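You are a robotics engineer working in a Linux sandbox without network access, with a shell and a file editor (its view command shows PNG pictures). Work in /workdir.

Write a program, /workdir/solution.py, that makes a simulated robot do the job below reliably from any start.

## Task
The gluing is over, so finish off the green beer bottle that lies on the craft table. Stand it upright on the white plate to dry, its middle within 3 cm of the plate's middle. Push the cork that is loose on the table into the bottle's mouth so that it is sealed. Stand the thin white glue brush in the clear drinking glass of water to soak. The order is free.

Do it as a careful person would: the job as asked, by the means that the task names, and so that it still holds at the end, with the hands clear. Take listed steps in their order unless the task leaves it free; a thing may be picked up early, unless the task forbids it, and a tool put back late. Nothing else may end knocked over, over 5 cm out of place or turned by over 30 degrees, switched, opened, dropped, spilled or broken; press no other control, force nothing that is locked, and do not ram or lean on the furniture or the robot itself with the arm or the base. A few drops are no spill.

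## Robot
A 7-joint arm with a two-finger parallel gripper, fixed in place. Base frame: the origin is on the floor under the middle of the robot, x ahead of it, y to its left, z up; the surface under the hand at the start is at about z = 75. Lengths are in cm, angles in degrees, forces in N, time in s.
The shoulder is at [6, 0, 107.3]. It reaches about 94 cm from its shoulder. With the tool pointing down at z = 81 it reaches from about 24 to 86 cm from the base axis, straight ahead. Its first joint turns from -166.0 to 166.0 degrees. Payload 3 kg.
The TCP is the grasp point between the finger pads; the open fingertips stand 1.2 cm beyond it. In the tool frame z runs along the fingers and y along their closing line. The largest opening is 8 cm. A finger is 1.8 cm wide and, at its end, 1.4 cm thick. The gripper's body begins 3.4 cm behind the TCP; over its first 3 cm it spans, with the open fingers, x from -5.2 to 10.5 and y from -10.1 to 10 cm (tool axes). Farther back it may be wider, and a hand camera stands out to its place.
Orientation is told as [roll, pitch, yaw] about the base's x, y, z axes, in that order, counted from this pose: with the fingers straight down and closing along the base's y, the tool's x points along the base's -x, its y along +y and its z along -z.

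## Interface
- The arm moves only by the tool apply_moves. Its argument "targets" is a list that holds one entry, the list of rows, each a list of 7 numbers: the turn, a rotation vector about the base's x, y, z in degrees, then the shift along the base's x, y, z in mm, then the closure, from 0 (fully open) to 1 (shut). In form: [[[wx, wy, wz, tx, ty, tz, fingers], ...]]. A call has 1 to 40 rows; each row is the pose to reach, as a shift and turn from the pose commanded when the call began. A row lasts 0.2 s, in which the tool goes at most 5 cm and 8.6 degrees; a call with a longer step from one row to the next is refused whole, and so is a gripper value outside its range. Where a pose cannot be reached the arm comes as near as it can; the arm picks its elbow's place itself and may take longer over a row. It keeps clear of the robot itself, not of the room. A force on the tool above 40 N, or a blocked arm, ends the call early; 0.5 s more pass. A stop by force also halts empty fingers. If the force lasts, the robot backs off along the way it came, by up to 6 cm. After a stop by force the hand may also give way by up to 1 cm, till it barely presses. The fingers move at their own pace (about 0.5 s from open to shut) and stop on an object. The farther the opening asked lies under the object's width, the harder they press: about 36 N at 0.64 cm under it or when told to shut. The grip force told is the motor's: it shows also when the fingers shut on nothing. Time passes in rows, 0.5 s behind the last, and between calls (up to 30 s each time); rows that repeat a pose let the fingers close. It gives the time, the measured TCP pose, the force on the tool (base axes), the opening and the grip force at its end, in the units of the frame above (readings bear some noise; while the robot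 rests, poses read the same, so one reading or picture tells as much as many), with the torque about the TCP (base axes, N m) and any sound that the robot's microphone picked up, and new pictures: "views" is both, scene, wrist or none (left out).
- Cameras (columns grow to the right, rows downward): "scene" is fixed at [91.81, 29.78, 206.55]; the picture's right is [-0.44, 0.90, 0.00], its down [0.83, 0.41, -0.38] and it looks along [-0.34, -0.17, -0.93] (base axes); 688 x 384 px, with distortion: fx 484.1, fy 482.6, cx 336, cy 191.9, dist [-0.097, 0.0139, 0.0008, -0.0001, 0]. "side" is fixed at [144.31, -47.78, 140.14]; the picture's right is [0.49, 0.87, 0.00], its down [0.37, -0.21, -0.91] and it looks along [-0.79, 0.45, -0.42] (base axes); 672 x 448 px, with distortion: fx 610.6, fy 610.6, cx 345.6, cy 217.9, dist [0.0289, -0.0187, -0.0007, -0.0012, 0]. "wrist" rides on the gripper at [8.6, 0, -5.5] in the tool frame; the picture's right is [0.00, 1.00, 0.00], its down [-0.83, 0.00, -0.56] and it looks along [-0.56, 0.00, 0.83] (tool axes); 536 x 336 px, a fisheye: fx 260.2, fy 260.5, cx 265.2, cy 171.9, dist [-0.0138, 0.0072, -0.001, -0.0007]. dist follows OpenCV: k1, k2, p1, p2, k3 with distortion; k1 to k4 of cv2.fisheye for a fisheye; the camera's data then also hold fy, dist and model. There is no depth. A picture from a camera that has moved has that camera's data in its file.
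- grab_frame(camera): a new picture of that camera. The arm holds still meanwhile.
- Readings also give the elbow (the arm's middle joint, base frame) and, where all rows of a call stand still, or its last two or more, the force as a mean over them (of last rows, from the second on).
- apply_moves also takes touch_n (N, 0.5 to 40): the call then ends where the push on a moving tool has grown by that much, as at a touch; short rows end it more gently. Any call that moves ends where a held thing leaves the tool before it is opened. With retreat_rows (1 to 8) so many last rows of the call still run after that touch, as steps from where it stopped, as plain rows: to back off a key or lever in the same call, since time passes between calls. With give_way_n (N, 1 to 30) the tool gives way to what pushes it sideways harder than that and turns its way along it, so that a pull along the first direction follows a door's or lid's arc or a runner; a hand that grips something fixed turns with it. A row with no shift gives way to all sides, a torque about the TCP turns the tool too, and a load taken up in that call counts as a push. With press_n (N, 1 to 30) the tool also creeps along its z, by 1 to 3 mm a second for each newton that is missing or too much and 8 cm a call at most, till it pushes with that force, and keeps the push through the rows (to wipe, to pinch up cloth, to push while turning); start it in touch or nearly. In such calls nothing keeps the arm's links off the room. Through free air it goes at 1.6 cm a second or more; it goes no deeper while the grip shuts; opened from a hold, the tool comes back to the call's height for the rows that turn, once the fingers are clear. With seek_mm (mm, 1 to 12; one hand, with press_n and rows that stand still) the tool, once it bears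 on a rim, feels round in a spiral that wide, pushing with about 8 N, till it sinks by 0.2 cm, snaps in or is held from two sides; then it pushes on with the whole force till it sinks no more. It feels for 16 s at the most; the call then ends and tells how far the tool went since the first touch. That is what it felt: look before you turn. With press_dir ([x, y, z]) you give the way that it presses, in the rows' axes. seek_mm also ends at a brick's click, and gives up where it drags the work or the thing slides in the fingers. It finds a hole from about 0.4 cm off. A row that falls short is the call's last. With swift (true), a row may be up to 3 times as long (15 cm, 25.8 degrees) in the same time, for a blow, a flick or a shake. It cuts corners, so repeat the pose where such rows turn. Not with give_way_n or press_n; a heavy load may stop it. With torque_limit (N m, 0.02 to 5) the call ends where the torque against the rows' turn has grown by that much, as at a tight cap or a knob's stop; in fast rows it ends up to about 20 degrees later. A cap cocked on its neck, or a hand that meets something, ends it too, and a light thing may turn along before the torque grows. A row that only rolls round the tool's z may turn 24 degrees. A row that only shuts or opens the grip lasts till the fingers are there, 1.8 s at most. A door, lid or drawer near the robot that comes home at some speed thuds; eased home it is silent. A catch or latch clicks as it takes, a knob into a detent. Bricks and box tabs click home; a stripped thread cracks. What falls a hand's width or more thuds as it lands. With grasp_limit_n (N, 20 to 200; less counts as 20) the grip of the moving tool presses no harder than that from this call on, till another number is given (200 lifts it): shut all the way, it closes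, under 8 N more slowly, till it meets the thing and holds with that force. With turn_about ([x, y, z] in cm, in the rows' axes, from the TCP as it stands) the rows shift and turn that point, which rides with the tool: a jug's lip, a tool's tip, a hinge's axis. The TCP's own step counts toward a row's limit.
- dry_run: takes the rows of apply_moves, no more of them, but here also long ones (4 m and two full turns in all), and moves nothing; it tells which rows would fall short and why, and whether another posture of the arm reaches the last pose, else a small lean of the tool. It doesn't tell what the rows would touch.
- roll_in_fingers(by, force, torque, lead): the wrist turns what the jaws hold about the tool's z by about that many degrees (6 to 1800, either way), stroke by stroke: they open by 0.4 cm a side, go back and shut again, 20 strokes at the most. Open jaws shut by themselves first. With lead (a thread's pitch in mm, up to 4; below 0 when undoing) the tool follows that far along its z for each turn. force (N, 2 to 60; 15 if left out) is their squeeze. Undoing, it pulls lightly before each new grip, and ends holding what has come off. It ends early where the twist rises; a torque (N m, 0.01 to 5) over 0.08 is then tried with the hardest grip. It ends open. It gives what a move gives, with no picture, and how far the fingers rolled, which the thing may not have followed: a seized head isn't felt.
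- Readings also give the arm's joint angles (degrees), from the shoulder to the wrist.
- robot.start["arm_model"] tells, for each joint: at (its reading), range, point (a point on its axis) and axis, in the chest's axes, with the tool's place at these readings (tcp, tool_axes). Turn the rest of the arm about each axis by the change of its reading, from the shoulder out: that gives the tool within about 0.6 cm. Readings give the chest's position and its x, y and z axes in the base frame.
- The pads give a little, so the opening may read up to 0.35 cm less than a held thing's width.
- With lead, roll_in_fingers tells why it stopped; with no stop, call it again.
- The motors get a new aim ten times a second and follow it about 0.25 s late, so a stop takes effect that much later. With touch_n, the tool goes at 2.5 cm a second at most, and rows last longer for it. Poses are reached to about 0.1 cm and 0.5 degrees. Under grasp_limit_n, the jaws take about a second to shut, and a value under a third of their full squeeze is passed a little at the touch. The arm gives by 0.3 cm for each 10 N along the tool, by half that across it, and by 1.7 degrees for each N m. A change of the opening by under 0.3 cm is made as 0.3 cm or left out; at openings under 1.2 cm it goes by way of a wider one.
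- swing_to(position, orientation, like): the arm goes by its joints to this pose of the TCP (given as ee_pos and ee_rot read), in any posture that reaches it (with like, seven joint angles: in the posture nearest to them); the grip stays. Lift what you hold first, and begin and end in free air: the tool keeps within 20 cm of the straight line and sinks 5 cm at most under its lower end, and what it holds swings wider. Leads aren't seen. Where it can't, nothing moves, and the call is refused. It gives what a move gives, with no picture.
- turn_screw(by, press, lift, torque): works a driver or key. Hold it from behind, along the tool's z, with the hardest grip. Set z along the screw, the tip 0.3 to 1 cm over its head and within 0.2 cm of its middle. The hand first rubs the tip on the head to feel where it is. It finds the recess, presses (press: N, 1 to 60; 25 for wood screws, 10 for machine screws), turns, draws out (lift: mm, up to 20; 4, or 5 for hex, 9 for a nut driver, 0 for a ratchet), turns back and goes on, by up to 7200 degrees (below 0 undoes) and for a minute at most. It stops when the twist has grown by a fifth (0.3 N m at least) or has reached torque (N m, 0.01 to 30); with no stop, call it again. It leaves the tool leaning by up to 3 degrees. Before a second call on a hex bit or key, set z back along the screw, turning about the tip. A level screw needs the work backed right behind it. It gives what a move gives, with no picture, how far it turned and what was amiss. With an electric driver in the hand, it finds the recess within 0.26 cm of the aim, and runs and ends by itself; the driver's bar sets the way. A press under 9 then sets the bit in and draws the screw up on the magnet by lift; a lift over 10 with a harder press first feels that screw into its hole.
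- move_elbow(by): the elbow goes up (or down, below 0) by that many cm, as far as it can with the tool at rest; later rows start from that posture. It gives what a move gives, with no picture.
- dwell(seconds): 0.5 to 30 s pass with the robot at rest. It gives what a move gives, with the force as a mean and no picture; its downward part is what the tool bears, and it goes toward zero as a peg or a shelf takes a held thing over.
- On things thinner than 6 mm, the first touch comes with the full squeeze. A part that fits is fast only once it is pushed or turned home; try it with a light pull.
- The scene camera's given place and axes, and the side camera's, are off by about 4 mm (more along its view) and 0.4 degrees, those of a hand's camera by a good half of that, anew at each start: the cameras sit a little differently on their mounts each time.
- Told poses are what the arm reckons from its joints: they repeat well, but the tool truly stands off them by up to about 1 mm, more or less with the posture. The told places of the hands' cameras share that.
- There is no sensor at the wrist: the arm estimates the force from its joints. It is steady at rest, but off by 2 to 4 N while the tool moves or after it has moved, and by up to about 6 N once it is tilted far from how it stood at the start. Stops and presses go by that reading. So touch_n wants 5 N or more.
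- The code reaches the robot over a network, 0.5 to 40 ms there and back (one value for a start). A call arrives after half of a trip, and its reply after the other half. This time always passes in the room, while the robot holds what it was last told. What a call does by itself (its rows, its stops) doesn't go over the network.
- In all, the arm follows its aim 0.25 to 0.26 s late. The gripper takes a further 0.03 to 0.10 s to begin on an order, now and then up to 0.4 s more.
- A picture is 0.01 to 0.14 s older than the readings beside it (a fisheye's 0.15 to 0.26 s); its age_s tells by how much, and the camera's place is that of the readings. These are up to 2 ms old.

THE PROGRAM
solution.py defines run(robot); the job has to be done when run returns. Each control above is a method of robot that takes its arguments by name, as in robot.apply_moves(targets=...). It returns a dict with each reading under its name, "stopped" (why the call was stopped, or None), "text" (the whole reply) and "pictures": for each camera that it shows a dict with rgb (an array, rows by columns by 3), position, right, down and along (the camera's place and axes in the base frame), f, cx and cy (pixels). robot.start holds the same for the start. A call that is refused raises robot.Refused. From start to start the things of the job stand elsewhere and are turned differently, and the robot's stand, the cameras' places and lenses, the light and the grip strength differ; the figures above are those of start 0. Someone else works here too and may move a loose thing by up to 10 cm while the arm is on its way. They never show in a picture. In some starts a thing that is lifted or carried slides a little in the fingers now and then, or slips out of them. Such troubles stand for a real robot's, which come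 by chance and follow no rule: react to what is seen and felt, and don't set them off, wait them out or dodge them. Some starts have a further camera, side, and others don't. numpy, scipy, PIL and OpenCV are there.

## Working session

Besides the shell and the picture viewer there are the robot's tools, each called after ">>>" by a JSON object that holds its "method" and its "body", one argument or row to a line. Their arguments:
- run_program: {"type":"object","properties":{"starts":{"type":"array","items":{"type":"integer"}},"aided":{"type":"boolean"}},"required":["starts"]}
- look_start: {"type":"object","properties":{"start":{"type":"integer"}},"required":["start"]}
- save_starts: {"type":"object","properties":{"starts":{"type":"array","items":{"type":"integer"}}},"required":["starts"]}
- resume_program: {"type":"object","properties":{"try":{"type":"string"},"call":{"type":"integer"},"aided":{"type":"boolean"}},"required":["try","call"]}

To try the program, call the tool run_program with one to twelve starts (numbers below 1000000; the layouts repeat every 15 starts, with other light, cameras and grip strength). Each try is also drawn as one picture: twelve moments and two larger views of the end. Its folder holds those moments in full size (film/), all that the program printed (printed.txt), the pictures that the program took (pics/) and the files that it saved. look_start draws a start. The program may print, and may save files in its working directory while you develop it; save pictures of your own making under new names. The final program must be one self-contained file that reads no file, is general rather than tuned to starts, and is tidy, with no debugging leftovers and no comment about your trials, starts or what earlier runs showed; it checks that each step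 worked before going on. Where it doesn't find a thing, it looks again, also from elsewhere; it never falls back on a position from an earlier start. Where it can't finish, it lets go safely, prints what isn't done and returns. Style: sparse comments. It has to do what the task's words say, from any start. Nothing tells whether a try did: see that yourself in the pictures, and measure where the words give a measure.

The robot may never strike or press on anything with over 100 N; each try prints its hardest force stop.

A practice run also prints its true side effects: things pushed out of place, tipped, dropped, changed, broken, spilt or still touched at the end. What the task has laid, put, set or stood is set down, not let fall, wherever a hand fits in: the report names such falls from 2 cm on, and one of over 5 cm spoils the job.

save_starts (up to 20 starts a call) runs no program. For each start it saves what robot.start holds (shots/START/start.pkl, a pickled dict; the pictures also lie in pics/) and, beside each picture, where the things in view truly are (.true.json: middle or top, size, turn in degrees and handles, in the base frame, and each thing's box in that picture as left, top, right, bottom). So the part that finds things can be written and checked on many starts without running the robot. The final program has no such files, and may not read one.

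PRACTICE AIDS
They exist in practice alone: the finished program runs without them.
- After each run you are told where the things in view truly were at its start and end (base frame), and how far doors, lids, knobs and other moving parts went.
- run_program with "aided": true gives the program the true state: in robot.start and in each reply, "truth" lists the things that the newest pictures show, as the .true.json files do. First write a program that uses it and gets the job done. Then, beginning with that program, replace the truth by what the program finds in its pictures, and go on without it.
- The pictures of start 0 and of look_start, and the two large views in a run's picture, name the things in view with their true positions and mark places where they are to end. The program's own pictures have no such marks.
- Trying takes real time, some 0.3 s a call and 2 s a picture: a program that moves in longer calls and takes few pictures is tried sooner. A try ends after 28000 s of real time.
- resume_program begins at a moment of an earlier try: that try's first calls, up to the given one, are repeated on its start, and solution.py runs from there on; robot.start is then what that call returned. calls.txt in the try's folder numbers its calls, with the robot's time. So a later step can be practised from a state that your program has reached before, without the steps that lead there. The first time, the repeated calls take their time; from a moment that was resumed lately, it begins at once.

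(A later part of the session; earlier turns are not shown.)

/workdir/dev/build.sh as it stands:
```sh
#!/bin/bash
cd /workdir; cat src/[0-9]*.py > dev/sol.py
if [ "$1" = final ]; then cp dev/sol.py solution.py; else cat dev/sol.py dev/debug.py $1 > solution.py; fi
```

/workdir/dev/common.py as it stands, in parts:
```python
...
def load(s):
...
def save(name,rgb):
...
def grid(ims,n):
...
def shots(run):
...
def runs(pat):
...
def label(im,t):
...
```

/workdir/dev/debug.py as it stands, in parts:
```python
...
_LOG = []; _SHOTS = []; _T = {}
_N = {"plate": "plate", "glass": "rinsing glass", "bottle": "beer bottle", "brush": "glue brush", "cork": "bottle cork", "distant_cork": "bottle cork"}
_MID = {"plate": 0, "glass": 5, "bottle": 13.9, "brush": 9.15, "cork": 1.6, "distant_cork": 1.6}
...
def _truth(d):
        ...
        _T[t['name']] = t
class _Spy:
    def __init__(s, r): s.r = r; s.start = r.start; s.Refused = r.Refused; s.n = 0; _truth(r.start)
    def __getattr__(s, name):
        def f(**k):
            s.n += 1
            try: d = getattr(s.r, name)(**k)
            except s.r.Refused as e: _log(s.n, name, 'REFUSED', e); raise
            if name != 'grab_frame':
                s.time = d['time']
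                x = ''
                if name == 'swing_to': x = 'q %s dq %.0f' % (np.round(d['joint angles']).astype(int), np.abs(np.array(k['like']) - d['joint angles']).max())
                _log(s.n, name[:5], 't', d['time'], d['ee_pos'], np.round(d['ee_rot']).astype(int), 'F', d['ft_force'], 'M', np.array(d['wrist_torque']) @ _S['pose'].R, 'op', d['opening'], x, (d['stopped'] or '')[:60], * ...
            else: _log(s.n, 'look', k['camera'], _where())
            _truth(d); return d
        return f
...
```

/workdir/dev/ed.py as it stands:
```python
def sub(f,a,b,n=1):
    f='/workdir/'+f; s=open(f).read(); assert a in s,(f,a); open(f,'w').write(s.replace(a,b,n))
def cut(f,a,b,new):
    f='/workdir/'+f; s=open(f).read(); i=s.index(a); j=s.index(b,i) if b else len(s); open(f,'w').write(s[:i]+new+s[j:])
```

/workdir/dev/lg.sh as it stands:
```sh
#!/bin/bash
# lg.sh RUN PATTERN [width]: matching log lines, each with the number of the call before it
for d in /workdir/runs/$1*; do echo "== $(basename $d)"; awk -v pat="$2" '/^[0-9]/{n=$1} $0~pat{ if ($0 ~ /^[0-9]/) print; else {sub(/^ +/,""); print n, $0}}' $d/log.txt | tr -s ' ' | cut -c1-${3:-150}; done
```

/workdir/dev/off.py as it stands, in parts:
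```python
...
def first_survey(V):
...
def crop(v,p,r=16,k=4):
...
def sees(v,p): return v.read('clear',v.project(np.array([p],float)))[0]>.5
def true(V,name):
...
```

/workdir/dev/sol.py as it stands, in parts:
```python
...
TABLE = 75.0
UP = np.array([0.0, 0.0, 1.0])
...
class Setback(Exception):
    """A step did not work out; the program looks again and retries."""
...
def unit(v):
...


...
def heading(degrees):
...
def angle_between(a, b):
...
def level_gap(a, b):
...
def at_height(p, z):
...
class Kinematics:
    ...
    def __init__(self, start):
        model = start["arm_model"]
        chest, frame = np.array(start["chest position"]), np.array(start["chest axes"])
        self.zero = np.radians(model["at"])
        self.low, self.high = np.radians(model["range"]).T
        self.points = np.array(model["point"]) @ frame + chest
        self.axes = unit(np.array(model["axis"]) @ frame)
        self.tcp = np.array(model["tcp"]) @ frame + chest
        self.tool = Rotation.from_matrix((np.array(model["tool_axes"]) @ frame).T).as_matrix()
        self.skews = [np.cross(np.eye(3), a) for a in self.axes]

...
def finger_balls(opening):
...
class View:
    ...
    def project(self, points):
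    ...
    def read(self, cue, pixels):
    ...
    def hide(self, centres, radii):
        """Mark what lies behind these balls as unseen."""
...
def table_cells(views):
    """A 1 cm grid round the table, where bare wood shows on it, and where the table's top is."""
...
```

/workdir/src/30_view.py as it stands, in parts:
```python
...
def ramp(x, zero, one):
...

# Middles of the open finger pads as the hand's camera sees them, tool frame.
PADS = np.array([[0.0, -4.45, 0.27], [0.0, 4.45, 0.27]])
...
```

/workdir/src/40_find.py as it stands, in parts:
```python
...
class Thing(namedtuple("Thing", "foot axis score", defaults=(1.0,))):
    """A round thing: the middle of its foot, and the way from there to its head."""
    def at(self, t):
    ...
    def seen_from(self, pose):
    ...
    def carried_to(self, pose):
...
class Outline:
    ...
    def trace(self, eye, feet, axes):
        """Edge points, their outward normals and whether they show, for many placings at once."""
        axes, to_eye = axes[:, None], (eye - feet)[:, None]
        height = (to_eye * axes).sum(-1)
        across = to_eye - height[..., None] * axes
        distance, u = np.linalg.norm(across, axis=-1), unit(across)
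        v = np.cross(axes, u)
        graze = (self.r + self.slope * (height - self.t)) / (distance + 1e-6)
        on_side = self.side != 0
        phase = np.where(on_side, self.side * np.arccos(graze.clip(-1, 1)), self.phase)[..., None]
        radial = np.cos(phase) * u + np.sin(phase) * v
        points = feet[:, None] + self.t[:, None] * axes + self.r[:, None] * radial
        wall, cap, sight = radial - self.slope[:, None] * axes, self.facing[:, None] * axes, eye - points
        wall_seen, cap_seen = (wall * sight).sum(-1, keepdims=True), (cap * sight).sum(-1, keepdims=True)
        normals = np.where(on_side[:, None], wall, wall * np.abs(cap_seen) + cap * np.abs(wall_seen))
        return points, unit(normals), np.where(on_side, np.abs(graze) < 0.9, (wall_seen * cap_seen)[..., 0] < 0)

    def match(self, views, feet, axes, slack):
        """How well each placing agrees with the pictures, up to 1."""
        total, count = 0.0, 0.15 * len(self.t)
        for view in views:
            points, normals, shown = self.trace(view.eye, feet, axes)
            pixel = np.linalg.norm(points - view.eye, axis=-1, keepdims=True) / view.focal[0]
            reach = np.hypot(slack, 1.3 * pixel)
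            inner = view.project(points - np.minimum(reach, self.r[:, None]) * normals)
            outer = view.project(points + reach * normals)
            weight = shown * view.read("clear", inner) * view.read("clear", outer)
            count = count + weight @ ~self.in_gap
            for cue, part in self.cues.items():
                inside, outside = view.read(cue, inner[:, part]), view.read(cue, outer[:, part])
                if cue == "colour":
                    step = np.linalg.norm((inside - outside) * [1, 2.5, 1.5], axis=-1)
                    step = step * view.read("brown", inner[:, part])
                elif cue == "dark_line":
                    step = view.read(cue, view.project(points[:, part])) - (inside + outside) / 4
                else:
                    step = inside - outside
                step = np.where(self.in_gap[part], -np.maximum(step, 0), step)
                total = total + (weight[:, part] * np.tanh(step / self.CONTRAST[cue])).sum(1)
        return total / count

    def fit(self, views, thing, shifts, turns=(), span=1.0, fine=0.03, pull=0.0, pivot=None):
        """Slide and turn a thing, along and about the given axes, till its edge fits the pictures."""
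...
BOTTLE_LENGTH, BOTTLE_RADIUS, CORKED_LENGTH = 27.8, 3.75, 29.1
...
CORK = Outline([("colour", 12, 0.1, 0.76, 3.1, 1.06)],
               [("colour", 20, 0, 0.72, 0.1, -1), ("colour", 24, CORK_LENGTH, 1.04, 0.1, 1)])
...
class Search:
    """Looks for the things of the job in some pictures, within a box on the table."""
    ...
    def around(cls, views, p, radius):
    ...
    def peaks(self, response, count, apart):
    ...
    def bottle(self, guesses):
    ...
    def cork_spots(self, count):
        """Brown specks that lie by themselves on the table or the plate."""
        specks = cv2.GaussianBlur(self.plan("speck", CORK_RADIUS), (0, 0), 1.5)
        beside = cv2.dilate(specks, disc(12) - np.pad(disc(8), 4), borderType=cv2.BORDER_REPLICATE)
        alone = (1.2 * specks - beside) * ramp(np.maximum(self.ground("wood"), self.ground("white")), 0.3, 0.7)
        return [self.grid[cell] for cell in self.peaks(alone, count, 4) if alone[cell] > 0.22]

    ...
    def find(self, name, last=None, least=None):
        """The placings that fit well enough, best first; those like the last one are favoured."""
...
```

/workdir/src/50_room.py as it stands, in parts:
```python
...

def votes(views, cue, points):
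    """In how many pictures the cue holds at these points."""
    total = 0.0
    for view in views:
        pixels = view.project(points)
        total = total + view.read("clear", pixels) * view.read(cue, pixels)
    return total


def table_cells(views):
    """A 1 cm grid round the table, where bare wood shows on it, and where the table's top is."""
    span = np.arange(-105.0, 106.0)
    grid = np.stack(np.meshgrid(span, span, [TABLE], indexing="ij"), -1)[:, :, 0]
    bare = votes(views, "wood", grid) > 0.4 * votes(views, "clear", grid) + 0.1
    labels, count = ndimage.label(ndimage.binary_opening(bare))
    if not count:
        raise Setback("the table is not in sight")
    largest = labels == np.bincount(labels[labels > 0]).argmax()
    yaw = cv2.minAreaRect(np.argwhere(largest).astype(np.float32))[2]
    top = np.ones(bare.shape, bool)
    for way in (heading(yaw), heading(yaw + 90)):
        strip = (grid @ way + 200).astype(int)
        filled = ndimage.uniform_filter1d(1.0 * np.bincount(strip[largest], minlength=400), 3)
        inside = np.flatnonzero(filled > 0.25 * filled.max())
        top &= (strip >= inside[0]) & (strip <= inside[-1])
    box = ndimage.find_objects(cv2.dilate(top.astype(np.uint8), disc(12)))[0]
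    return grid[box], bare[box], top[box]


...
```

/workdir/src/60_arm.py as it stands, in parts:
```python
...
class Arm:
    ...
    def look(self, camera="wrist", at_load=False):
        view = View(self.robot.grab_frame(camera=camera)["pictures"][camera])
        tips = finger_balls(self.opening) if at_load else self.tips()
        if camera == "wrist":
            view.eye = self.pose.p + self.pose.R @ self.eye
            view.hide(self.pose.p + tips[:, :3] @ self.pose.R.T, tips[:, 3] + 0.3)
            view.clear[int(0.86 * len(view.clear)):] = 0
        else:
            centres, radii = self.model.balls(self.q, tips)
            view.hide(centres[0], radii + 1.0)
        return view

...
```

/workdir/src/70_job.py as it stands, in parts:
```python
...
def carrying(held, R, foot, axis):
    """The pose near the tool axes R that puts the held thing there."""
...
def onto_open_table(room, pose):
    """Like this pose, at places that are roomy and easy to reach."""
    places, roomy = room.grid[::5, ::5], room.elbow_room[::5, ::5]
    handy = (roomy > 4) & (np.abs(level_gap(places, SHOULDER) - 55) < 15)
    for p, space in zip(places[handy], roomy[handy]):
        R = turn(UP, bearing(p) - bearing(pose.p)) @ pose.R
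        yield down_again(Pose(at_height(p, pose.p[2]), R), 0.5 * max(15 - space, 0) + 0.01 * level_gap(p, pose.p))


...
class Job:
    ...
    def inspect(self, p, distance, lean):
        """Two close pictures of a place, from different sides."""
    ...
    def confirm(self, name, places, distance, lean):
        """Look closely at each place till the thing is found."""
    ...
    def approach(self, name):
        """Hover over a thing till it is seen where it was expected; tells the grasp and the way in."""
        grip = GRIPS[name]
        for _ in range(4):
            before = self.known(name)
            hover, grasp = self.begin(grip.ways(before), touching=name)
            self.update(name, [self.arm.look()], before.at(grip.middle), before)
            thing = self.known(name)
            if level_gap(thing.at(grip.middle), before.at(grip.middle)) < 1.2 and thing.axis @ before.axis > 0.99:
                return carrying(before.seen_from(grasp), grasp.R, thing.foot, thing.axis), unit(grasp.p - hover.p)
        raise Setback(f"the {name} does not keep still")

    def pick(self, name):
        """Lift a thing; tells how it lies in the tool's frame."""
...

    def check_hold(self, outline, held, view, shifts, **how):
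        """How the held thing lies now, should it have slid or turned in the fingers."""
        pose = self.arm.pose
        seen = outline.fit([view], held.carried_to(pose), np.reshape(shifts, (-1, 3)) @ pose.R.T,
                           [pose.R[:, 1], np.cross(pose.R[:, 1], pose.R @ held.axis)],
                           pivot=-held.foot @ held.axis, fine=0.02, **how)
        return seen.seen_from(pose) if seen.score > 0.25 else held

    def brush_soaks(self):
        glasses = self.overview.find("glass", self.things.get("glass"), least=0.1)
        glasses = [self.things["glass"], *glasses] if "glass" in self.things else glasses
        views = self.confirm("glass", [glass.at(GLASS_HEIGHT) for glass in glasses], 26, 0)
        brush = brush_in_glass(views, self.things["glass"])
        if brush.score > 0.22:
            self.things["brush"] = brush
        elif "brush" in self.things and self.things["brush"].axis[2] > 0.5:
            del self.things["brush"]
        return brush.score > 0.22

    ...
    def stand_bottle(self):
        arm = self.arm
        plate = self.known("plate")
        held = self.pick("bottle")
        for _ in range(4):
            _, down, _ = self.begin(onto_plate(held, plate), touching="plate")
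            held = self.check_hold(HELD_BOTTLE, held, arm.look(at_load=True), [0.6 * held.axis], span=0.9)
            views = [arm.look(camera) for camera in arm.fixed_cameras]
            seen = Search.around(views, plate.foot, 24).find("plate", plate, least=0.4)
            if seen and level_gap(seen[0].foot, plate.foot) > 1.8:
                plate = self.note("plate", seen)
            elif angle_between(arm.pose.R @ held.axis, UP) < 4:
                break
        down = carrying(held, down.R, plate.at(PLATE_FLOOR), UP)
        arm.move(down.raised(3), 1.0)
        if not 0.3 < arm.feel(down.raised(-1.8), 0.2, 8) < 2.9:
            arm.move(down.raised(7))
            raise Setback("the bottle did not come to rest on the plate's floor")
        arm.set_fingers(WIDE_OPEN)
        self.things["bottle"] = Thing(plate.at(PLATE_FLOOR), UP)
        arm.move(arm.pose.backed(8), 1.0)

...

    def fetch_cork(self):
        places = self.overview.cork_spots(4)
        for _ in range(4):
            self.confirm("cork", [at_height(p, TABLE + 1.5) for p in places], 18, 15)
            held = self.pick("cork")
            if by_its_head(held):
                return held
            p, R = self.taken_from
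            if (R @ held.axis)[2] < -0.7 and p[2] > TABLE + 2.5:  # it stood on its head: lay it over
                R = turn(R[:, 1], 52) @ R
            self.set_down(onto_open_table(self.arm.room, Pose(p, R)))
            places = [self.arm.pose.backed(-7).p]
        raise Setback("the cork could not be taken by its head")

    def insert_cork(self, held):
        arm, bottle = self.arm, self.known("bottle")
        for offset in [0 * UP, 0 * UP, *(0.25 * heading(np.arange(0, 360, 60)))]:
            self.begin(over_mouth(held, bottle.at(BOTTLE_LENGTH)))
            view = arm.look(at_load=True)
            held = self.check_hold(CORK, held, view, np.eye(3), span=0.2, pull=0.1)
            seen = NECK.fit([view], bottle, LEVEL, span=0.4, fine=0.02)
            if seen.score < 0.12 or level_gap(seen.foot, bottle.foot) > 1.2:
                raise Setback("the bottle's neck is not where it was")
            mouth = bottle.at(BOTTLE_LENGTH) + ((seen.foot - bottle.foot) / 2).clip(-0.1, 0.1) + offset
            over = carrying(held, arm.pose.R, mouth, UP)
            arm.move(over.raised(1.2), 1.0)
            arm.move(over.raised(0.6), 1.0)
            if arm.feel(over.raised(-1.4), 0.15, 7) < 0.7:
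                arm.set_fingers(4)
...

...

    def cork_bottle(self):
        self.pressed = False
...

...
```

View /workdir/view/m.png

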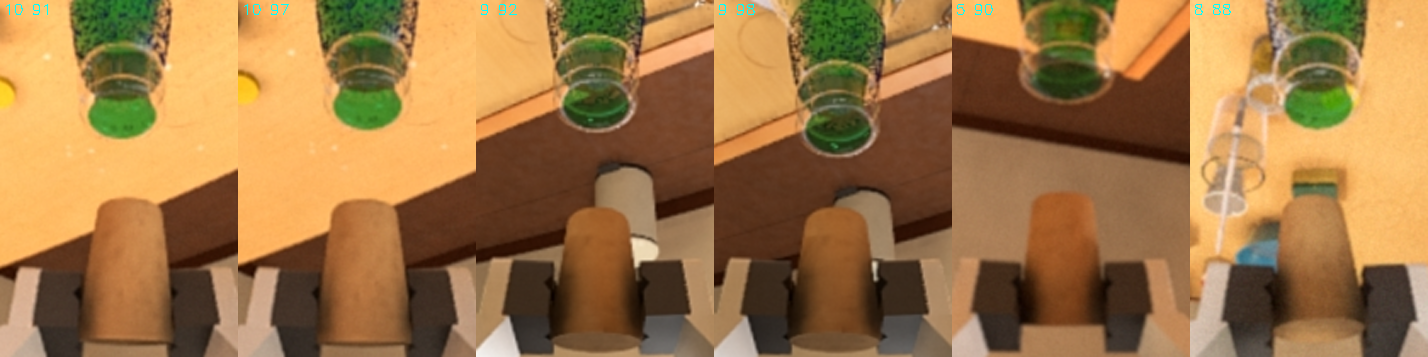

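```bash
cd /workdir/dev; python3 - <<'EOF'
from ed import *
f='src/40_find.py'
cut(f,'        normals = np.where(on_side','    def match','''        rim = (wall * cap_seen - cap * wall_seen) * np.sign(cap_seen - wall_seen)
        crease = self.cues.get("colour", False) & (wall_seen[..., 0] > 0)
        shown = np.where(on_side, np.abs(graze) < 0.9, ((wall_seen * cap_seen)[..., 0] < 0) | crease)
        return points, unit(np.where(on_side[:, None], wall, rim)), shown

''')
EOF
cp sol.py sol_old.py; bash build.sh; cat > t11.py <<'EOF'
from off import *
import sol_old
for run in runs('007,008,009'):
    V=shots(run)
    W=[v for v in V if 'insert' in v.where and v.fisheye]
    for v in W[:1]+W[2:3]:
        P=v.pose; t=v.T['bottle cork']; c=np.array(t['centre'])
        g=Thing(P.p+.5*P.R[:,2]*[1,1,0]-3.0*UP,UP); x=unit(np.cross(P.R[:,1],-UP)); out=[]
        def rep(s): out.append('s%.2f piv %5.1f e %5.2f %5.2f |'%(s.score,-np.degrees(np.arcsin(s.axis@x)),(s.at(1.6)-c)@x,(s.at(1.6)-c)[2]))
        rep(sol_old.CORK.fit([v],g,np.eye(3),[P.R[:,1],x],pivot=3,fine=.02,span=.2,pull=.1))
        v.clear[:]=1
        v.clear[300:]=0
        rep(CORK.fit([v],g,[.3*x,.4*P.R[:,1],UP],[1.5*P.R[:,1],.3*x],pivot=3,fine=.02,span=.3,pull=.03))
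        B=finger_balls(v.opening); v.hide(P.p+B[:,:3]@P.R.T,B[:,3]-.1)
        rep(CORK.fit([v],g,[.3*x,.4*P.R[:,1],UP],[1.5*P.R[:,1],.3*x],pivot=3,fine=.02,span=.3,pull=.03))
        print(run[2:],'tilt %2d'%t['tilt'],'off %5.2f %5.2f |'%((c-g.at(1.6))@x,(c-g.at(1.6))[2]),*out)
EOF
python3 t11.py
```

```text
8_start7 tilt  1 off  0.30  0.01 | s0.68 piv   0.7 e -0.16 -0.12 | s0.75 piv   2.4 e -0.26 -0.10 | s0.76 piv   2.8 e -0.20 -0.11 |
8_start13 tilt  1 off  0.02  0.02 | s0.68 piv  -0.9 e -0.07 -0.05 | s0.73 piv   0.8 e -0.05 -0.02 | s0.77 piv   1.0 e -0.05 -0.02 |
9_start5 tilt  0 off -0.17  0.06 | s0.70 piv  -0.3 e -0.08 -0.03 | s0.70 piv  -1.1 e  0.05 -0.01 | s0.78 piv  -0.2 e  0.08  0.00 |
9_start6 tilt  1 off -0.01  0.00 | s0.68 piv  -2.2 e -0.07 -0.10 | s0.71 piv   0.5 e -0.03  0.02 | s0.78 piv   0.7 e  0.00  0.03 |
9_start8 tilt  3 off -0.11 -0.07 | s0.63 piv   1.3 e  0.07  0.02 | s0.70 piv   0.0 e  0.10  0.01 | s0.69 piv   0.3 e  0.08 -0.00 |
9_start9 tilt  2 off  0.01  0.41 | s0.65 piv  -2.7 e -0.22 -0.08 | s0.67 piv   0.8 e -0.07  0.03 | s0.77 piv   0.7 e -0.03  0.04 |
9_start10 tilt 10 off  0.36  0.26 | s0.65 piv   5.2 e -0.10 -0.23 | s0.79 piv  11.1 e -0.08 -0.15 | s0.77 piv  13.7 e  0.02 -0.08 |
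9_start10 tilt 10 off  0.42  0.30 | s0.64 piv   3.3 e -0.19 -0.24 | s0.79 piv  13.6 e -0.11 -0.10 | s0.76 piv  13.2 e -0.07 -0.08 |
9_start12 tilt  0 off -0.04  0.08 | s0.71 piv   0.5 e -0.02 -0.08 | s0.68 piv   1.6 e -0.05 -0.11 | s0.76 piv   0.6 e  0.01 -0.06 |
9_start14 tilt  2 off  0.27  0.14 | s0.66 piv   0.3 e -0.21  0.02 | s0.79 piv  -0.5 e -0.27 -0.00 | s0.74 piv  -0.5 e -0.24  0.01 |
```

```bash
cd /workdir/dev; python3 - <<'EOF'
from ed import *
f='src/60_arm.py'
sub(f,'tips[:, 3] + 0.3)','tips[:, 3] + (-0.1 if at_load else 0.3))')
sub(f,'int(0.86 *','int(0.88 *')
f='src/70_job.py'
cut(f,'    def check_hold','    def brush_soaks','''    def check_hold(self, outline, held, view, slides, **how):
        """How the held thing lies now, should it have slid or swivelled between the fingers."""
        pose = self.arm.pose
        thing, closing = held.carried_to(pose), pose.R[:, 1]
        across = np.cross(closing, thing.axis)
        seen = outline.fit([view], thing, np.diag(slides) @ [thing.axis, across, closing],
                           [1.5 * closing, 0.3 * across], pivot=-held.foot @ held.axis, fine=0.02, **how)
        return seen.seen_from(pose) if seen.score > 0.3 else held

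''')
sub(f,'[0.6 * held.axis], span=0.9)','(1, 0.1, 0.05), span=0.6)')
sub(f,'view, np.eye(3), span=0.2, pull=0.1)','view, (1, 0.4, 0.4), span=0.3, pull=0.03)')
sub(f,'for offset in [0 * UP, 0 * UP, *(0.25 * heading(np.arange(0, 360, 60)))]:','for sideways, ahead in product((0, 0.25, -0.25), (0, 0.25, -0.25, 0.5, -0.5)):')
sub(f,'''            mouth = bottle.at(BOTTLE_LENGTH) + ((seen.foot - bottle.foot) / 2).clip(-0.1, 0.1) + offset
''','''            mouth = bottle.at(BOTTLE_LENGTH) + ((seen.foot - bottle.foot) / 2).clip(-0.1, 0.1)
            mouth += sideways * arm.pose.R[:, 1] + ahead * np.cross(arm.pose.R[:, 1], UP)
''')
cut(f,'            if level_gap(thing.at(grip.middle), before','        raise Setback(f"the {name} does not keep','''            moved = level_gap(thing.at(grip.middle), before.at(grip.middle))
            if name == "cork" and moved < 0.5:  # two close views have placed it better than this one
                thing = self.things[name] = before
            if moved < 1.2 and thing.axis @ before.axis > 0.99:
                return carrying(before.seen_from(grasp), grasp.R, thing.foot, thing.axis), unit(grasp.p - hover.p)
''')
EOF
bash build.sh; cat > t9.py <<'EOF'
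from off import *
import sys
for run in runs(sys.argv[1]):
    V=shots(run); out=[]
    W=[v for v in V if 'cork_bottle' in v.where and 'mouth' not in v.where and 'insert' not in v.where]
    i=0
    while i<len(W):
        G=W[i:i+2] if 'inspect' in W[i].where else W[i:i+1]; i+=len(G)
        if 'bottle cork' not in G[-1].T: continue
        c=np.array(G[-1].T['bottle cork']['centre']); v=G[-1]
        aim=v.eye+v.axes[2]*(76.5-v.eye[2])/v.axes[2][2]
        if c[2]>80 or v.eye[2]>100: continue
        real=level_gap(aim,c)<10
        S=Search.around(G,c if real else aim,16); r=S.find('cork',None,0.01)
        out.append('%s%d none'%('FT'[int(real)],len(G)) if not r else 'T%d %.2f/%.2f e%.2f z%.1f'%(len(G),r[0].score,r[1].score,level_gap(r[0].at(1.6),c),r[0].axis[2]) if real else 'F%d %.2f'%(len(G),r[0].score))
    if out: print(run,' | '.join(out))
EOF
OMP_NUM_THREADS=1 python3 t9.py 008,009
```

```text
008_start5 T2 0.64/0.43 e0.10 z1.0 | F2 none | F2 none | T2 0.68/0.50 e0.08 z1.0 | F2 none | F1 none
008_start6 T2 0.73/0.50 e0.02 z1.0 | T1 0.68/0.56 e0.04 z1.0 | F2 0.60 | F2 none | F1 none | F2 none | F2 0.62 | F2 none
008_start7 T2 0.75/0.52 e0.07 z1.0 | T1 0.50/0.45 e0.20 z1.0
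008_start9 F2 none | F1 none
008_start13 F2 0.31 | F2 0.57 | T2 0.65/0.50 e0.07 z1.0 | T1 0.68/0.58 e0.06 z1.0
009_start5 T2 0.61/0.43 e0.19 z1.0 | T1 0.60/0.47 e0.14 z1.0
009_start6 T2 0.73/0.51 e0.06 z1.0 | T1 0.69/0.42 e0.06 z1.0
009_start8 T2 0.66/0.50 e0.10 z1.0 | T1 0.37/0.33 e12.37 z0.1
009_start9 T2 0.74/0.51 e0.02 z1.0 | T1 0.69/0.52 e0.03 z1.0
009_start10 T2 0.72/0.49 e0.20 z1.0 | T1 0.53/0.35 e0.17 z1.0
009_start12 T2 0.67/0.52 e0.13 z1.0 | T1 0.49/0.34 e0.09 z1.0
009_start14 T2 0.74/0.50 e0.12 z1.0 | T1 0.69/0.43 e0.31 z1.0
```

```bash
cd /workdir/dev; python3 - <<'EOF'
from ed import *
f='src/70_job.py'
cut(f,'            if name == "cork" and moved','            if moved < 1.2','''            if name == "cork":  # one view is too little to place the cork; it can only bear out the two before
                if moved > 0.7:
                    raise Setback("the cork is not where it was")
                thing = self.things[name] = before
''')
EOF
bash build.sh
```

```text
(no output)
```

>>> {"method": "resume_program", "body": {
  "try": "008_start6",
  "call": 88,
  "aided": true
}}

```text
start 6: the program ran to its end; ended at 130 s after 0 calls; force stops 0; side effects: none; picture: runs/010_start6/film.png
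truly, at the start (base frame, cm): beer bottle middle [41.4, 19.0, 78.7], turned -148.0 degrees; plate top [64.6, 29.3, 75.3], turned 90.0 degrees; glue brush middle [49.3, 38.1, 75.4], turned -110.0 degrees; rinsing glass middle [63.4, -1.9, 80.0], turned 155.0 degrees; blue sand jar lid middle [35.0, -4.5, 82.6], turned 78.0 degrees; small spray bottle trigger middle [39.0, -23.0, 93.0], turned to -0.0 degrees (shut 0.0, open 20.0); red sand jar lid middle [35.8, -14.0, 82.6], turned 87.0 degrees; blue sand jar middle [35.0, -4.5, 78.9], turned 78.0 degrees; funnel middle [47.7, -12.6, 79.1], turned -70.0 degrees; yellow sand jar middle [67.5, 8.5, 78.9], turned 82.0 degrees; red sand jar middle [35.8, -14.0, 78.9], turned 87.0 degrees; mixing cup middle [61.5, -14.5, 78.0], turned 90.0 degrees; small spray bottle middle [36.0, -23.5, 86.2], turned -170.0 degrees; glue jar lid middle [37.8, 26.9, 75.7], turned 89.0 degrees; yellow sand jar lid middle [75.5, 2.5, 75.5], turned 90.0 degrees; glue jar middle [37.8, 35.3, 79.7], turned 90.0 degrees
truly, at the end (base frame, cm): beer bottle middle [64.5, 29.2, 89.3], turned 151.0 degrees; plate top [64.6, 29.3, 75.3], turned 90.0 degrees; glue brush middle [62.3, -0.3, 83.6], turned -58.0 degrees; rinsing glass middle [63.4, -1.9, 80.0], turned 155.0 degrees; bottle cork middle [86.6, 9.2, 75.9], turned 104.0 degrees; yellow sand jar lid middle [75.5, 2.5, 75.5], turned 90.0 degrees; yellow sand jar middle [67.5, 8.5, 78.9], turned 82.0 degrees; sponge middle [74.5, -17.5, 76.6]; plate middle [64.6, 29.3, 76.1], turned 90.0 degrees; mixing cup middle [61.5, -14.5, 78.0], turned 90.0 degrees; teaspoon middle [71.0, 45.5, 75.7], turned -176.0 degrees
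truly, parts that move: small spray bottle trigger turns from 0 (shut) to 20 (open) degrees: -0 at the start, -0 to -0 on the way, -0 at the end; banding wheel plate turns from 0 (shut) to 360 (open) degrees: -0 at the start, -0 to -0 on the way, -0 at the end; dial turns from 0 (shut) to 355 (open) degrees: 0 at the start, 0 to 0 on the way, 0 at the end; sticks drawer slides from 0 (shut) to 95 (open) mm: 0 at the start, 0 to 0 on the way, 0 at the end; kitchen scale tare button slides from 0 (shut) to 2 (open) mm: -0 at the start, -0 to -0 on the way, -0 at the end
0 CRASH Traceback (most recent call last): | File "solution.py", line 1306, in run | try: _run(spy) | File "solution.py", line 1218, in run | job = Job(robot) | File "solution.py", line 909, in __init__ | self.arm = Arm(robot) | File "solution.py", line 668, in __init__ | view = View(robot.start["pictures"]["wrist"]) | KeyError: 'wrist' | 
0 time <function _Spy.__getattr__.<locals>.f at 0x7f484b4eb100> cpu 0
```

```bash
cd /workdir/dev; python3 - <<'EOF'
from ed import *
from common import *
print({(tuple(load(s)['chest position']),str(load(s)['chest axes'])) for s in range(20)})
m=load(6)['arm_model']
sub('dev/debug.py','s.start = r.start; s.Refused = r.Refused; s.n = 0; _truth(r.start)','''s.start = _fill(r); s.Refused = r.Refused; s.n = 0; s.time = 0; _truth(r.start)''')
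sub('dev/debug.py','class _Spy:','''def _fill(r):
    d = dict(r.start); d.setdefault('arm_model', %r)
    if 'wrist' not in (d.get('pictures') or {}) or 'scene' not in d['pictures']:
        d['pictures'] = {c: r.grab_frame(camera=c)['pictures'][c] for c in ('scene', 'wrist')}
    return d
class _Spy:'''%(m,))
EOF
bash build.sh
```

```text
{((0.01, 0.01, 107.31), '[[1.0, 0.0, 0.0], [0.0, 1.0, 0.0], [0.0, 0.0, 1.0]]'), ((0.0, -0.0, 107.27), '[[1.0, 0.0, 0.0], [0.0, 1.0, 0.0], [0.0, 0.0, 1.0]]'), ((0.0, -0.0, 107.3), '[[1.0, 0.0004, 0.0], [-0.0004, 1.0, 0.0], [0.0, 0.0, 1.0]]'), ((0.02, 0.02, 107.31), '[[1.0, 0.0004, 0.0], [-0.0004, 1.0, 0.0], [0.0, 0.0, 1.0]]'), ((0.01, -0.02, 107.3), '[[1.0, 0.0, 0.0], [0.0, 1.0, 0.0], [0.0, 0.0, 1.0]]'), ((0.01, 0.01, 107.29), '[[1.0, 0.0, 0.0], [0.0, 1.0, 0.0], [0.0, 0.0, 1.0]]'), ((-0.0, 0.01, 107.31), '[[1.0, 0.0004, 0.0], [-0.0004, 1.0, 0.0], [0.0, 0.0, 1.0]]'), ((0.01, 0.01, 107.3), '[[1.0, 0.0, 0.0], [0.0, 1.0, 0.0], [0.0, 0.0, 1.0]]'), ((0.01, -0.01, 107.31), '[[1.0, -0.0002, 0.0], [0.0002, 1.0, 0.0], [0.0, 0.0, 1.0]]'), ((-0.0, -0.01, 107.3), '[[1.0, 0.0004, 0.0], [-0.0004, 1.0, 0.0], [0.0, 0.0, 1.0]]'), ((0.0, -0.01, 107.29), '[[1.0, 0.0004, 0.0], [-0.0004, 1.0, 0.0], [0.0, 0.0, 1.0]]'), ((-0.0, -0.01, 107.31), '[[1.0, 0.0004, 0.0], [-0.0004, 1.0, 0.0], [0.0, 0.0, 1.0]]'), ((-0.01, 0.0, 107.3), '[[1.0, 0.0, 0.0], [0.0, 1.0, 0.0], [0.0, 0.0, 1.0]]'), ((-0.01, 0.01, 107.29), '[[1.0, 0.0, 0.0], [0.0, 1.0, 0.0], [0.0, 0.0, 1.0]]'), ((-0.0, 0.0, 107.28), '[[1.0, 0.0, 0.0], [0.0, 1.0, 0.0], [0.0, 0.0, 1.0]]'), ((-0.01, -0.01, 107.3), '[[1.0, 0.0004, 0.0], [-0.0004, 1.0, 0.0], [0.0, 0.0, 1.0]]'), ((0.01, -0.0, 107.3), '[[1.0, 0.0, 0.0], [0.0, 1.0, 0.0], [0.0, 0.0, 1.0]]'), ((0.01, 0.0, 107.28), '[[1.0, 0.0004, 0.0], [-0.0004, 1.0, 0.0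], [0.0, 0.0, 1.0]]'), ((-0.01, -0.01, 107.27), '[[1.0, 0.0004, 0.0], [-0.0004, 1.0, 0.0], [0.0, 0.0, 1.0]]')}
```

>>> {"method": "resume_program", "body": {
  "try": "008_start6",
  "call": 88,
  "aided": true
}}

```text
start 6: the program ran to its end; ended at 288 s after 112 calls; force stops 1, the hardest at 40 N; side effects: none; picture: runs/011_start6/film.png
truly, at the start (base frame, cm): beer bottle middle [41.4, 19.0, 78.7], turned -148.0 degrees; plate top [64.6, 29.3, 75.3], turned 90.0 degrees; glue brush middle [49.3, 38.1, 75.4], turned -110.0 degrees; rinsing glass middle [63.4, -1.9, 80.0], turned 155.0 degrees; blue sand jar lid middle [35.0, -4.5, 82.6], turned 78.0 degrees; small spray bottle trigger middle [39.0, -23.0, 93.0], turned to -0.0 degrees (shut 0.0, open 20.0); red sand jar lid middle [35.8, -14.0, 82.6], turned 87.0 degrees; blue sand jar middle [35.0, -4.5, 78.9], turned 78.0 degrees; funnel middle [47.7, -12.6, 79.1], turned -70.0 degrees; yellow sand jar middle [67.5, 8.5, 78.9], turned 82.0 degrees; red sand jar middle [35.8, -14.0, 78.9], turned 87.0 degrees; mixing cup middle [61.5, -14.5, 78.0], turned 90.0 degrees; small spray bottle middle [36.0, -23.5, 86.2], turned -170.0 degrees; glue jar lid middle [37.8, 26.9, 75.7], turned 89.0 degrees; yellow sand jar lid middle [75.5, 2.5, 75.5], turned 90.0 degrees; glue jar middle [37.8, 35.3, 79.7], turned 90.0 degrees
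truly, at the end (base frame, cm): beer bottle middle [64.6, 29.2, 89.3], turned 151.0 degrees; plate top [64.6, 29.3, 75.3], turned 90.0 degrees; rinsing glass middle [63.4, -1.9, 80.0], turned 155.0 degrees; bottle cork middle [64.6, 29.2, 102.9], turned 21.0 degrees; plate middle [64.6, 29.3, 76.1], turned 90.0 degrees; yellow sand jar middle [67.5, 8.5, 78.9], turned 82.0 degrees; teaspoon middle [71.0, 45.5, 75.7], turned -176.0 degrees; pink paint tube cap middle [36.5, 42.2, 84.5], turned 37.0 degrees; white paint tube cap middle [37.5, 45.8, 84.6], turned 108.0 degrees; glue jar middle [37.8, 35.3, 79.7], turned 90.0 degrees; paint bottle cap middle [35.0, 43.7, 85.0], turned 60.0 degrees; paint bottle cap middle [33.9, 45.6, 86.2], turned 110.0 degrees; glue jar lid middle [37.8, 26.9, 75.6], turned 90.0 degrees; white paint tube middle [37.0, 45.7, 80.1], turned 108.0 degrees; yellow sand jar lid middle [75.5, 2.5, 75.5], turned 90.0 degrees; purple paint tube cap middle [31.5, 43.6, 84.5], turned -67.0 degrees
truly, parts that move: small spray bottle trigger turns from 0 (shut) to 20 (open) degrees: -0 at the start, -0 to -0 on the way, -0 at the end; banding wheel plate turns from 0 (shut) to 360 (open) degrees: -0 at the start, -0 to -0 on the way, -0 at the end; sticks drawer slides from 0 (shut) to 95 (open) mm: 0 at the start, 0 to 0 on the way, 0 at the end; dial turns from 0 (shut) to 355 (open) degrees: 0 at the start, 0 to 0 on the way, 0 at the end; spares drawer slides from 0 (shut) to 95 (open) mm: 0 at the start, 0 to 0 on the way, 0 at the end; tubes drawer slides from 0 (shut) to 95 (open) mm: 0 at the start, 0 to 0 on the way, 0 at the end; corks drawer slides from 0 (shut) to 95 (open) mm: 0 at the start, 0 to 0 on the way, 0 at the end
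39 cork_bottle: the arm did not get through
110 Done.
110 time 288.2 cpu 25
```

```bash
cd /workdir; cat > dev/seg.sh <<'EOF'
#!/bin/bash
# seg.sh RUN FROM TO [exclude] [width]
/workdir/dev/lg.sh $1 '.' 220 | awk -v a=$2 -v b=$3 '$1>=a && $1<=b && !/^==/' | grep -v "${4:-look}" | sed 's/attempt\///; s/\/begin//; s/ M \[.*\] op/ op/; s/: the force.*//; s/ cpu .*//; s/ t [0-9.]* / /' | cut -c1-${5:-150}
EOF
chmod +x dev/seg.sh; dev/seg.sh 011 34 42; dev/seg.sh 011 64 97 'look\|swing'
```

```text
34 plan cork_bottle/cork_in_mouth/inspect way [(0, 0.0)] gap/strain 7.3#-4/0.0
35 swing [63.33, 26.99, 110.49] [ 0 -15 61] F [0.3, 0.3, -2.3] op 7.94 q [ -2 8 26 108 7 53 -41] dq 2 
36 fit NECK score 0.59 moved [-0.07 -0.01 0.11] turned 0.0 tilt 0.0 0 err [-0.02 -0.09 0.06]
36 plan cork_bottle/fetch_cork/confirm/inspect way [(12, 0.85)] gap/strain -0.2#8/0.0
37 swing [72.94, -19.11, 114.54] [ -4 -18 10] F [1.3, 0.6, -0.5] op 7.94 q [-29 15 14 94 2 53 -27] dq 1 
38 swing [47.61, -62.54, 118.62] [ -9 -24 -39] F [0.5, 0.0, -0.6] op 7.94 q [-60 21 5 81 -4 53 -13] dq 0 
39 swing [47.29, -62.14, 93.14] [ -2 -5 -41] F [0.8, -1.7, 0.9] op 7.94 q [-60 41 5 81 -5 53 -12] dq 6 the force on the tool passed its limit at 40 N 
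39 PRINT cork_bottle: the arm did not get through
40 plan survey way [(0, 0.0)] gap/strain 6.4#-4/0.0
41 swing [47.88, -63.33, 108.9] [ -6 -16 -40] F [1.7, 0.8, -0.1] op 7.94 q [-59 29 4 81 -4 53 -13] dq 1 
42 swing [35.74, -36.38, 110.98] [ 0 0 -51] F [-0.9, -0.1, -0.9] op 7.94 q [-59 -15 7 129 2 66 -2] dq 0 
65 plan cork_bottle/fetch_cork/confirm/inspect way [(0, 0.0)] gap/strain 3.7#26/0.0
67 find cork scores [0.67, 0.67, 0.41] at [86.63 9.13 75.92] [-0.96 -0.27 0.1 ] err [ 0.03 -0.07 0.02]
68 apply [81.67, 10.42, 85.12] [ 0 -15 -29] F [-0.2, 0.2, -1.2] op 4.76 
68 plan cork_bottle/fetch_cork/pick/approach way [(0, 0.0)] gap/strain 6.5#24/0.0 2.7#24/0.0
70 find cork scores [0.39] at [86.63 9.25 75.92] [-0.94 -0.32 0.1 ] err [0.03 0.05 0.02]
71 apply [85.43, 8.73, 80.24] [ 0 26 -164] F [-0.6, -0.3, -1.6] op 4.76 
72 apply [85.36, 8.85, 76.57] [ 0 26 -164] F [1.0, 0.6, -1.1] op 4.76 
73 apply [85.37, 8.83, 76.59] [ 0 26 -164] F [1.0, 0.7, -1.0] op 1.99 
73 INHAND bottle cork None -> [ 0.86 -0.02 1.18] tilt 84
74 apply [85.36, 8.82, 83.6] [ 0 26 -164] F [-0.2, 0.5, -0.4] op 1.99 
74 plan cork_bottle/insert_cork way [(6, 0)] gap/strain 3.7#-2/0.0 3.5#-2/0.0
78 fit CORK score 0.80 moved [-0.3 0.21 0.03] turned 7.7 tilt 7.8 1 err [-0.1 0.1 0.04]
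78 fit NECK score 0.57 moved [0.02 0.04 0. ] turned 0.0 tilt 0.0 0 err [ 0.04 -0.07 0.07]
79 apply [64.93, 28.78, 107.43] [ 0 -51 146] F [-1.4, -3.3, -2.0] op 1.99 
80 apply [64.98, 28.9, 106.94] [ 1 -51 146] F [-1.9, -3.3, -2.5] op 1.99 
81 apply [64.98, 28.91, 106.11] [ 1 -51 145] F [-1.9, -3.0, -0.8] op 1.99 stopped in row 9
82 apply [64.97, 28.79, 109.75] [ 1 -51 146] F [-0.7, -3.2, -2.8] op 1.99 
82 plan cork_bottle/insert_cork way [(5, 0)] gap/strain 3.7#-2/0.0 3.5#-2/0.0
84 fit CORK score 0.81 moved [-0. -0.02 0.03] turned 0.2 tilt 0.3 8 err [-0.12 0.15 0. ]
84 fit NECK score 0.59 moved [0.03 0.09 0. ] turned 0.0 tilt 0.0 0 err [ 0.04 -0.02 0.07]
85 apply [64.65, 28.99, 107.49] [ 1 -51 126] F [-1.3, -1.8, -2.2] op 1.99 
86 apply [64.68, 28.99, 106.85] [ 0 -51 126] F [-1.3, -1.6, -1.9] op 1.99 
87 apply [64.66, 28.93, 104.77] [ 0 -51 126] F [-1.5, -3.3, -1.2] op 1.99 
88 apply [64.67, 28.93, 104.77] [ 0 -51 126] F [-1.9, -3.1, -1.5] op 3.99 
88 TRUTH bottle cork [64.5, 29.2, 103.4] -> [64.5, 29.2, 103.0] yaw 15.0 21.0 tilt 0
89 apply [64.64, 28.92, 108.89] [ 0 -51 126] F [-1.6, -2.7, -2.3] op 3.99 
90 apply [64.65, 28.91, 108.78] [ 0 -51 126] F [-1.7, -3.0, -2.5] op 0.0 
90 plan cork_bottle/press_cork way [(9, 0.0)] gap/strain 4.1#-2/0.0 6.1#4/0.0
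93 apply [64.62, 29.13, 105.7] [ 0 0 116] F [0.5, -1.7, 2.0] op 0.0 stopped in row 28
94 apply [64.53, 29.03, 110.61] [ 0 0 116] F [-0.9, 1.0, -0.6] op 0.0 
94 plan bottle_sealed/cork_in_mouth/inspect way [(0, 0.0)] gap/strain 6.5#-4/0.0
96 plan bottle_sealed/cork_in_mouth/inspect way [(0, 0.0)] gap/strain 6.6#-2/0.0
```

```bash
cd /workdir/dev; cat > t10.py <<'EOF'
from off import *
ims=[]
for run in ['011_start6','009_start12','009_start9']:
    V=shots(run); S=first_survey(V); c=true(V,'mini drawer chest')
    W=[v for v in sorted(S,key=lambda v:np.linalg.norm(v.eye-c)) if sees(v,c)][:3]
    for v in W[:2]:
        im=v.rgb.copy(); cs,_=cv2.findContours((v.wood*v.clear).astype(np.uint8),cv2.RETR_LIST,1); cv2.drawContours(im,cs,-1,(0,0,255),1)
        ims.append(label(im,run))
save('m.png',grid(ims,2))
EOF
python3 t10.py
```

```text
Traceback (most recent call last):
  File "/workdir/dev/t10.py", line 5, in <module>
    W=[v for v in sorted(S,key=lambda v:np.linalg.norm(v.eye-c)) if sees(v,c)][:3]
                  ~~~~~~^^^^^^^^^^^^^^^^^^^^^^^^^^^^^^^^^^^^^^^^
  File "/workdir/dev/t10.py", line 5, in <lambda>
    W=[v for v in sorted(S,key=lambda v:np.linalg.norm(v.eye-c)) if sees(v,c)][:3]
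                                                       ~~~~~^~
TypeError: unsupported operand type(s) for -: 'float' and 'NoneType'
```

View /workdir/view/m.png

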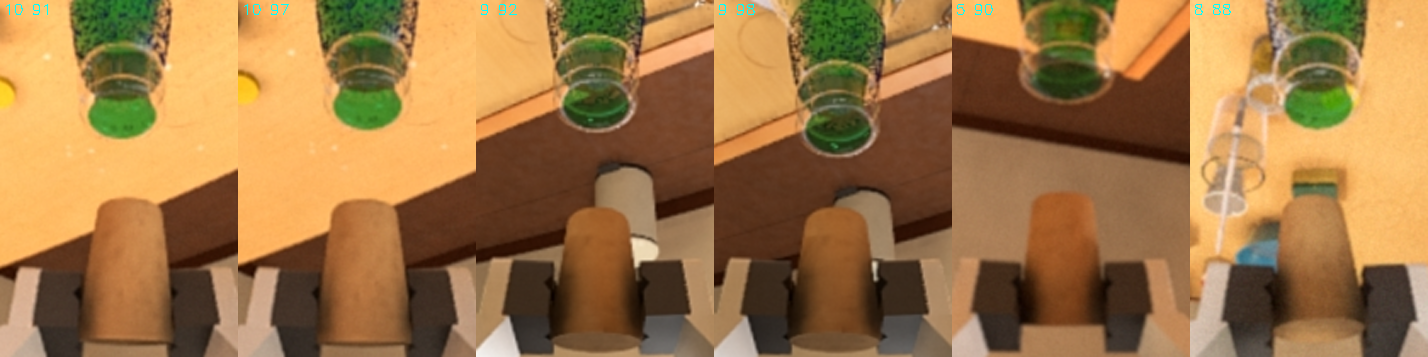

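```bash
cd /workdir/dev; cat > t10.py <<'EOF'
from off import *
ims=[]
V=shots('011_start6'); S=first_survey(V); c=np.array([38.5,-63,83])
g,_,top=table_cells(S); ov=Search(S,g[top].min(0),g[top].max(0)); sp=ov.cork_spots(4)
for p in sp: print(p,[(round(float(v.read('speck',v.project(p[None]+.9*UP))[0]),1)) for v in S if sees(v,p)])
W=[v for v in sorted(S,key=lambda v:np.linalg.norm(v.eye-c)) if sees(v,c) or sees(v,sp[0])][:4]
for v in W:
    im=v.rgb.copy(); cs,_=cv2.findContours((v.wood*v.clear).astype(np.uint8),cv2.RETR_LIST,1); cv2.drawContours(im,cs,-1,(0,0,255),1)
    for p in sp: cv2.circle(im,tuple(int(x) for x in v.project(p+.9*UP)),8,(255,0,255),1)
    ims.append(im[:336,:536])
save('m.png',grid(ims,2))
EOF
python3 t10.py
```

```text
[ 47.48 -61.79  75.  ] [0.9]
[85.1  8.5 75. ] [0.6, 0.0, 0.4, 0.7, 0.6, 0.0, 0.6, 0.6, 0.8]
```

View /workdir/view/m.png

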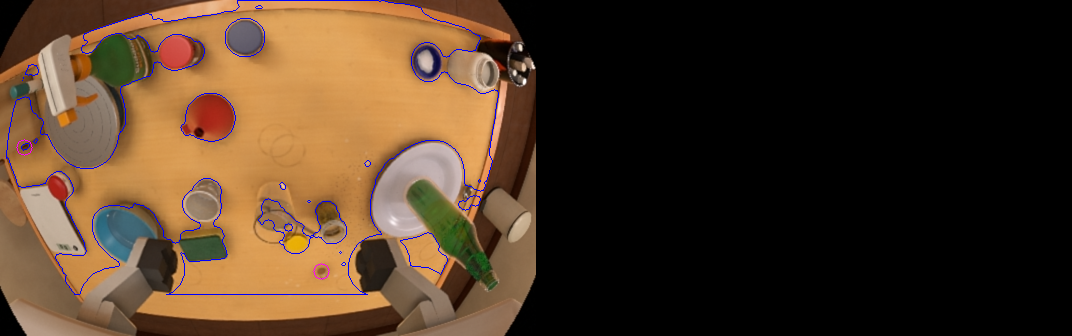

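```bash
cd /workdir/dev; python3 - <<'EOF'
from ed import *
f='src/40_find.py'
sub(f,'''        return [self.grid[cell] for cell in self.peaks(alone''','''        alone *= ramp(votes(self.views, "clear", self.grid), 0.8, min(len(self.views), 3))
        return [self.grid[cell] for cell in self.peaks(alone''')
s=open('/workdir/src/50_room.py').read(); a=s.index('def votes'); b=s.index('def table_cells'); votes=s[a:b]
cut('src/50_room.py','def votes','def table_cells','')
sub('src/30_view.py','# Middles of the open',votes+'# Middles of the open')
f='src/70_job.py'
sub(f,'0.01 * level_gap(p, pose.p)','0.06 * level_gap(p, pose.p)')
cut(f,'    def fetch_cork','            held = self.pick("cork")','''    def cork_places(self):
        """Specks from the survey that are seen again from high above; only then may the hand go low."""
        for p in self.overview.cork_spots(3):
            yield from sorted(Search.around(self.inspect(p, 42, 10), p, 16).cork_spots(2),
                              key=lambda spot: level_gap(spot, p))

    def fetch_cork(self):
        places = self.cork_places()
        for _ in range(4):
            self.confirm("cork", (at_height(p, TABLE + 1.5) for p in places), 18, 15)
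''')
EOF
bash build.sh; cat > t10.py <<'EOF'
from off import *
ims=[]
V=shots('011_start6')
for v in [v for v in V if 'insert' in v.where][:1]+[v for v in shots('009_start6') if 'insert' in v.where][:1]:
    P=v.pose; c=np.array(v.T['bottle cork']['centre']); g=Thing(c-1.6*UP,UP); x=np.cross(P.R[:,1],UP)
    s=CORK.fit([v],g,[UP,.4*x,.4*P.R[:,1]],[1.5*P.R[:,1],.3*x],pivot=3,fine=.02,span=.3,pull=.03); print(s,angle_between(s.axis,UP))
    k=4; im=crop(v,c,60,k); o=v.project(c)-59.5
    for th,col in ((g,(0,255,0)),(s,(0,0,255))):
        p,n,sh=CORK.trace(v.eye,th.foot[None],th.axis[None])
        for q in v.project(p[0][sh[0]]): cv2.circle(im,tuple(int(a) for a in (q-o+.5)*k),2,col,-1)
    ims.append(im)
v=[v for v in V if v.n==70][0]; ims.append(crop(v,v.T['bottle cork']['centre'],40,4))
save('m.png',np.hstack([ims[0],ims[1],np.pad(ims[2],((0,160),(0,0),(0,0)))]))
EOF
python3 t10.py
```

```text
Thing(foot=array([ 64.2 ,  29.33, 106.86]), axis=array([ 0.1 , -0.07,  0.99]), score=0.7954976972971759) 7.234374869898259
Thing(foot=array([ 65.44,  30.01, 106.84]), axis=array([0.01, 0.  , 1.  ]), score=0.6928133120420182) 0.795853118939089
```

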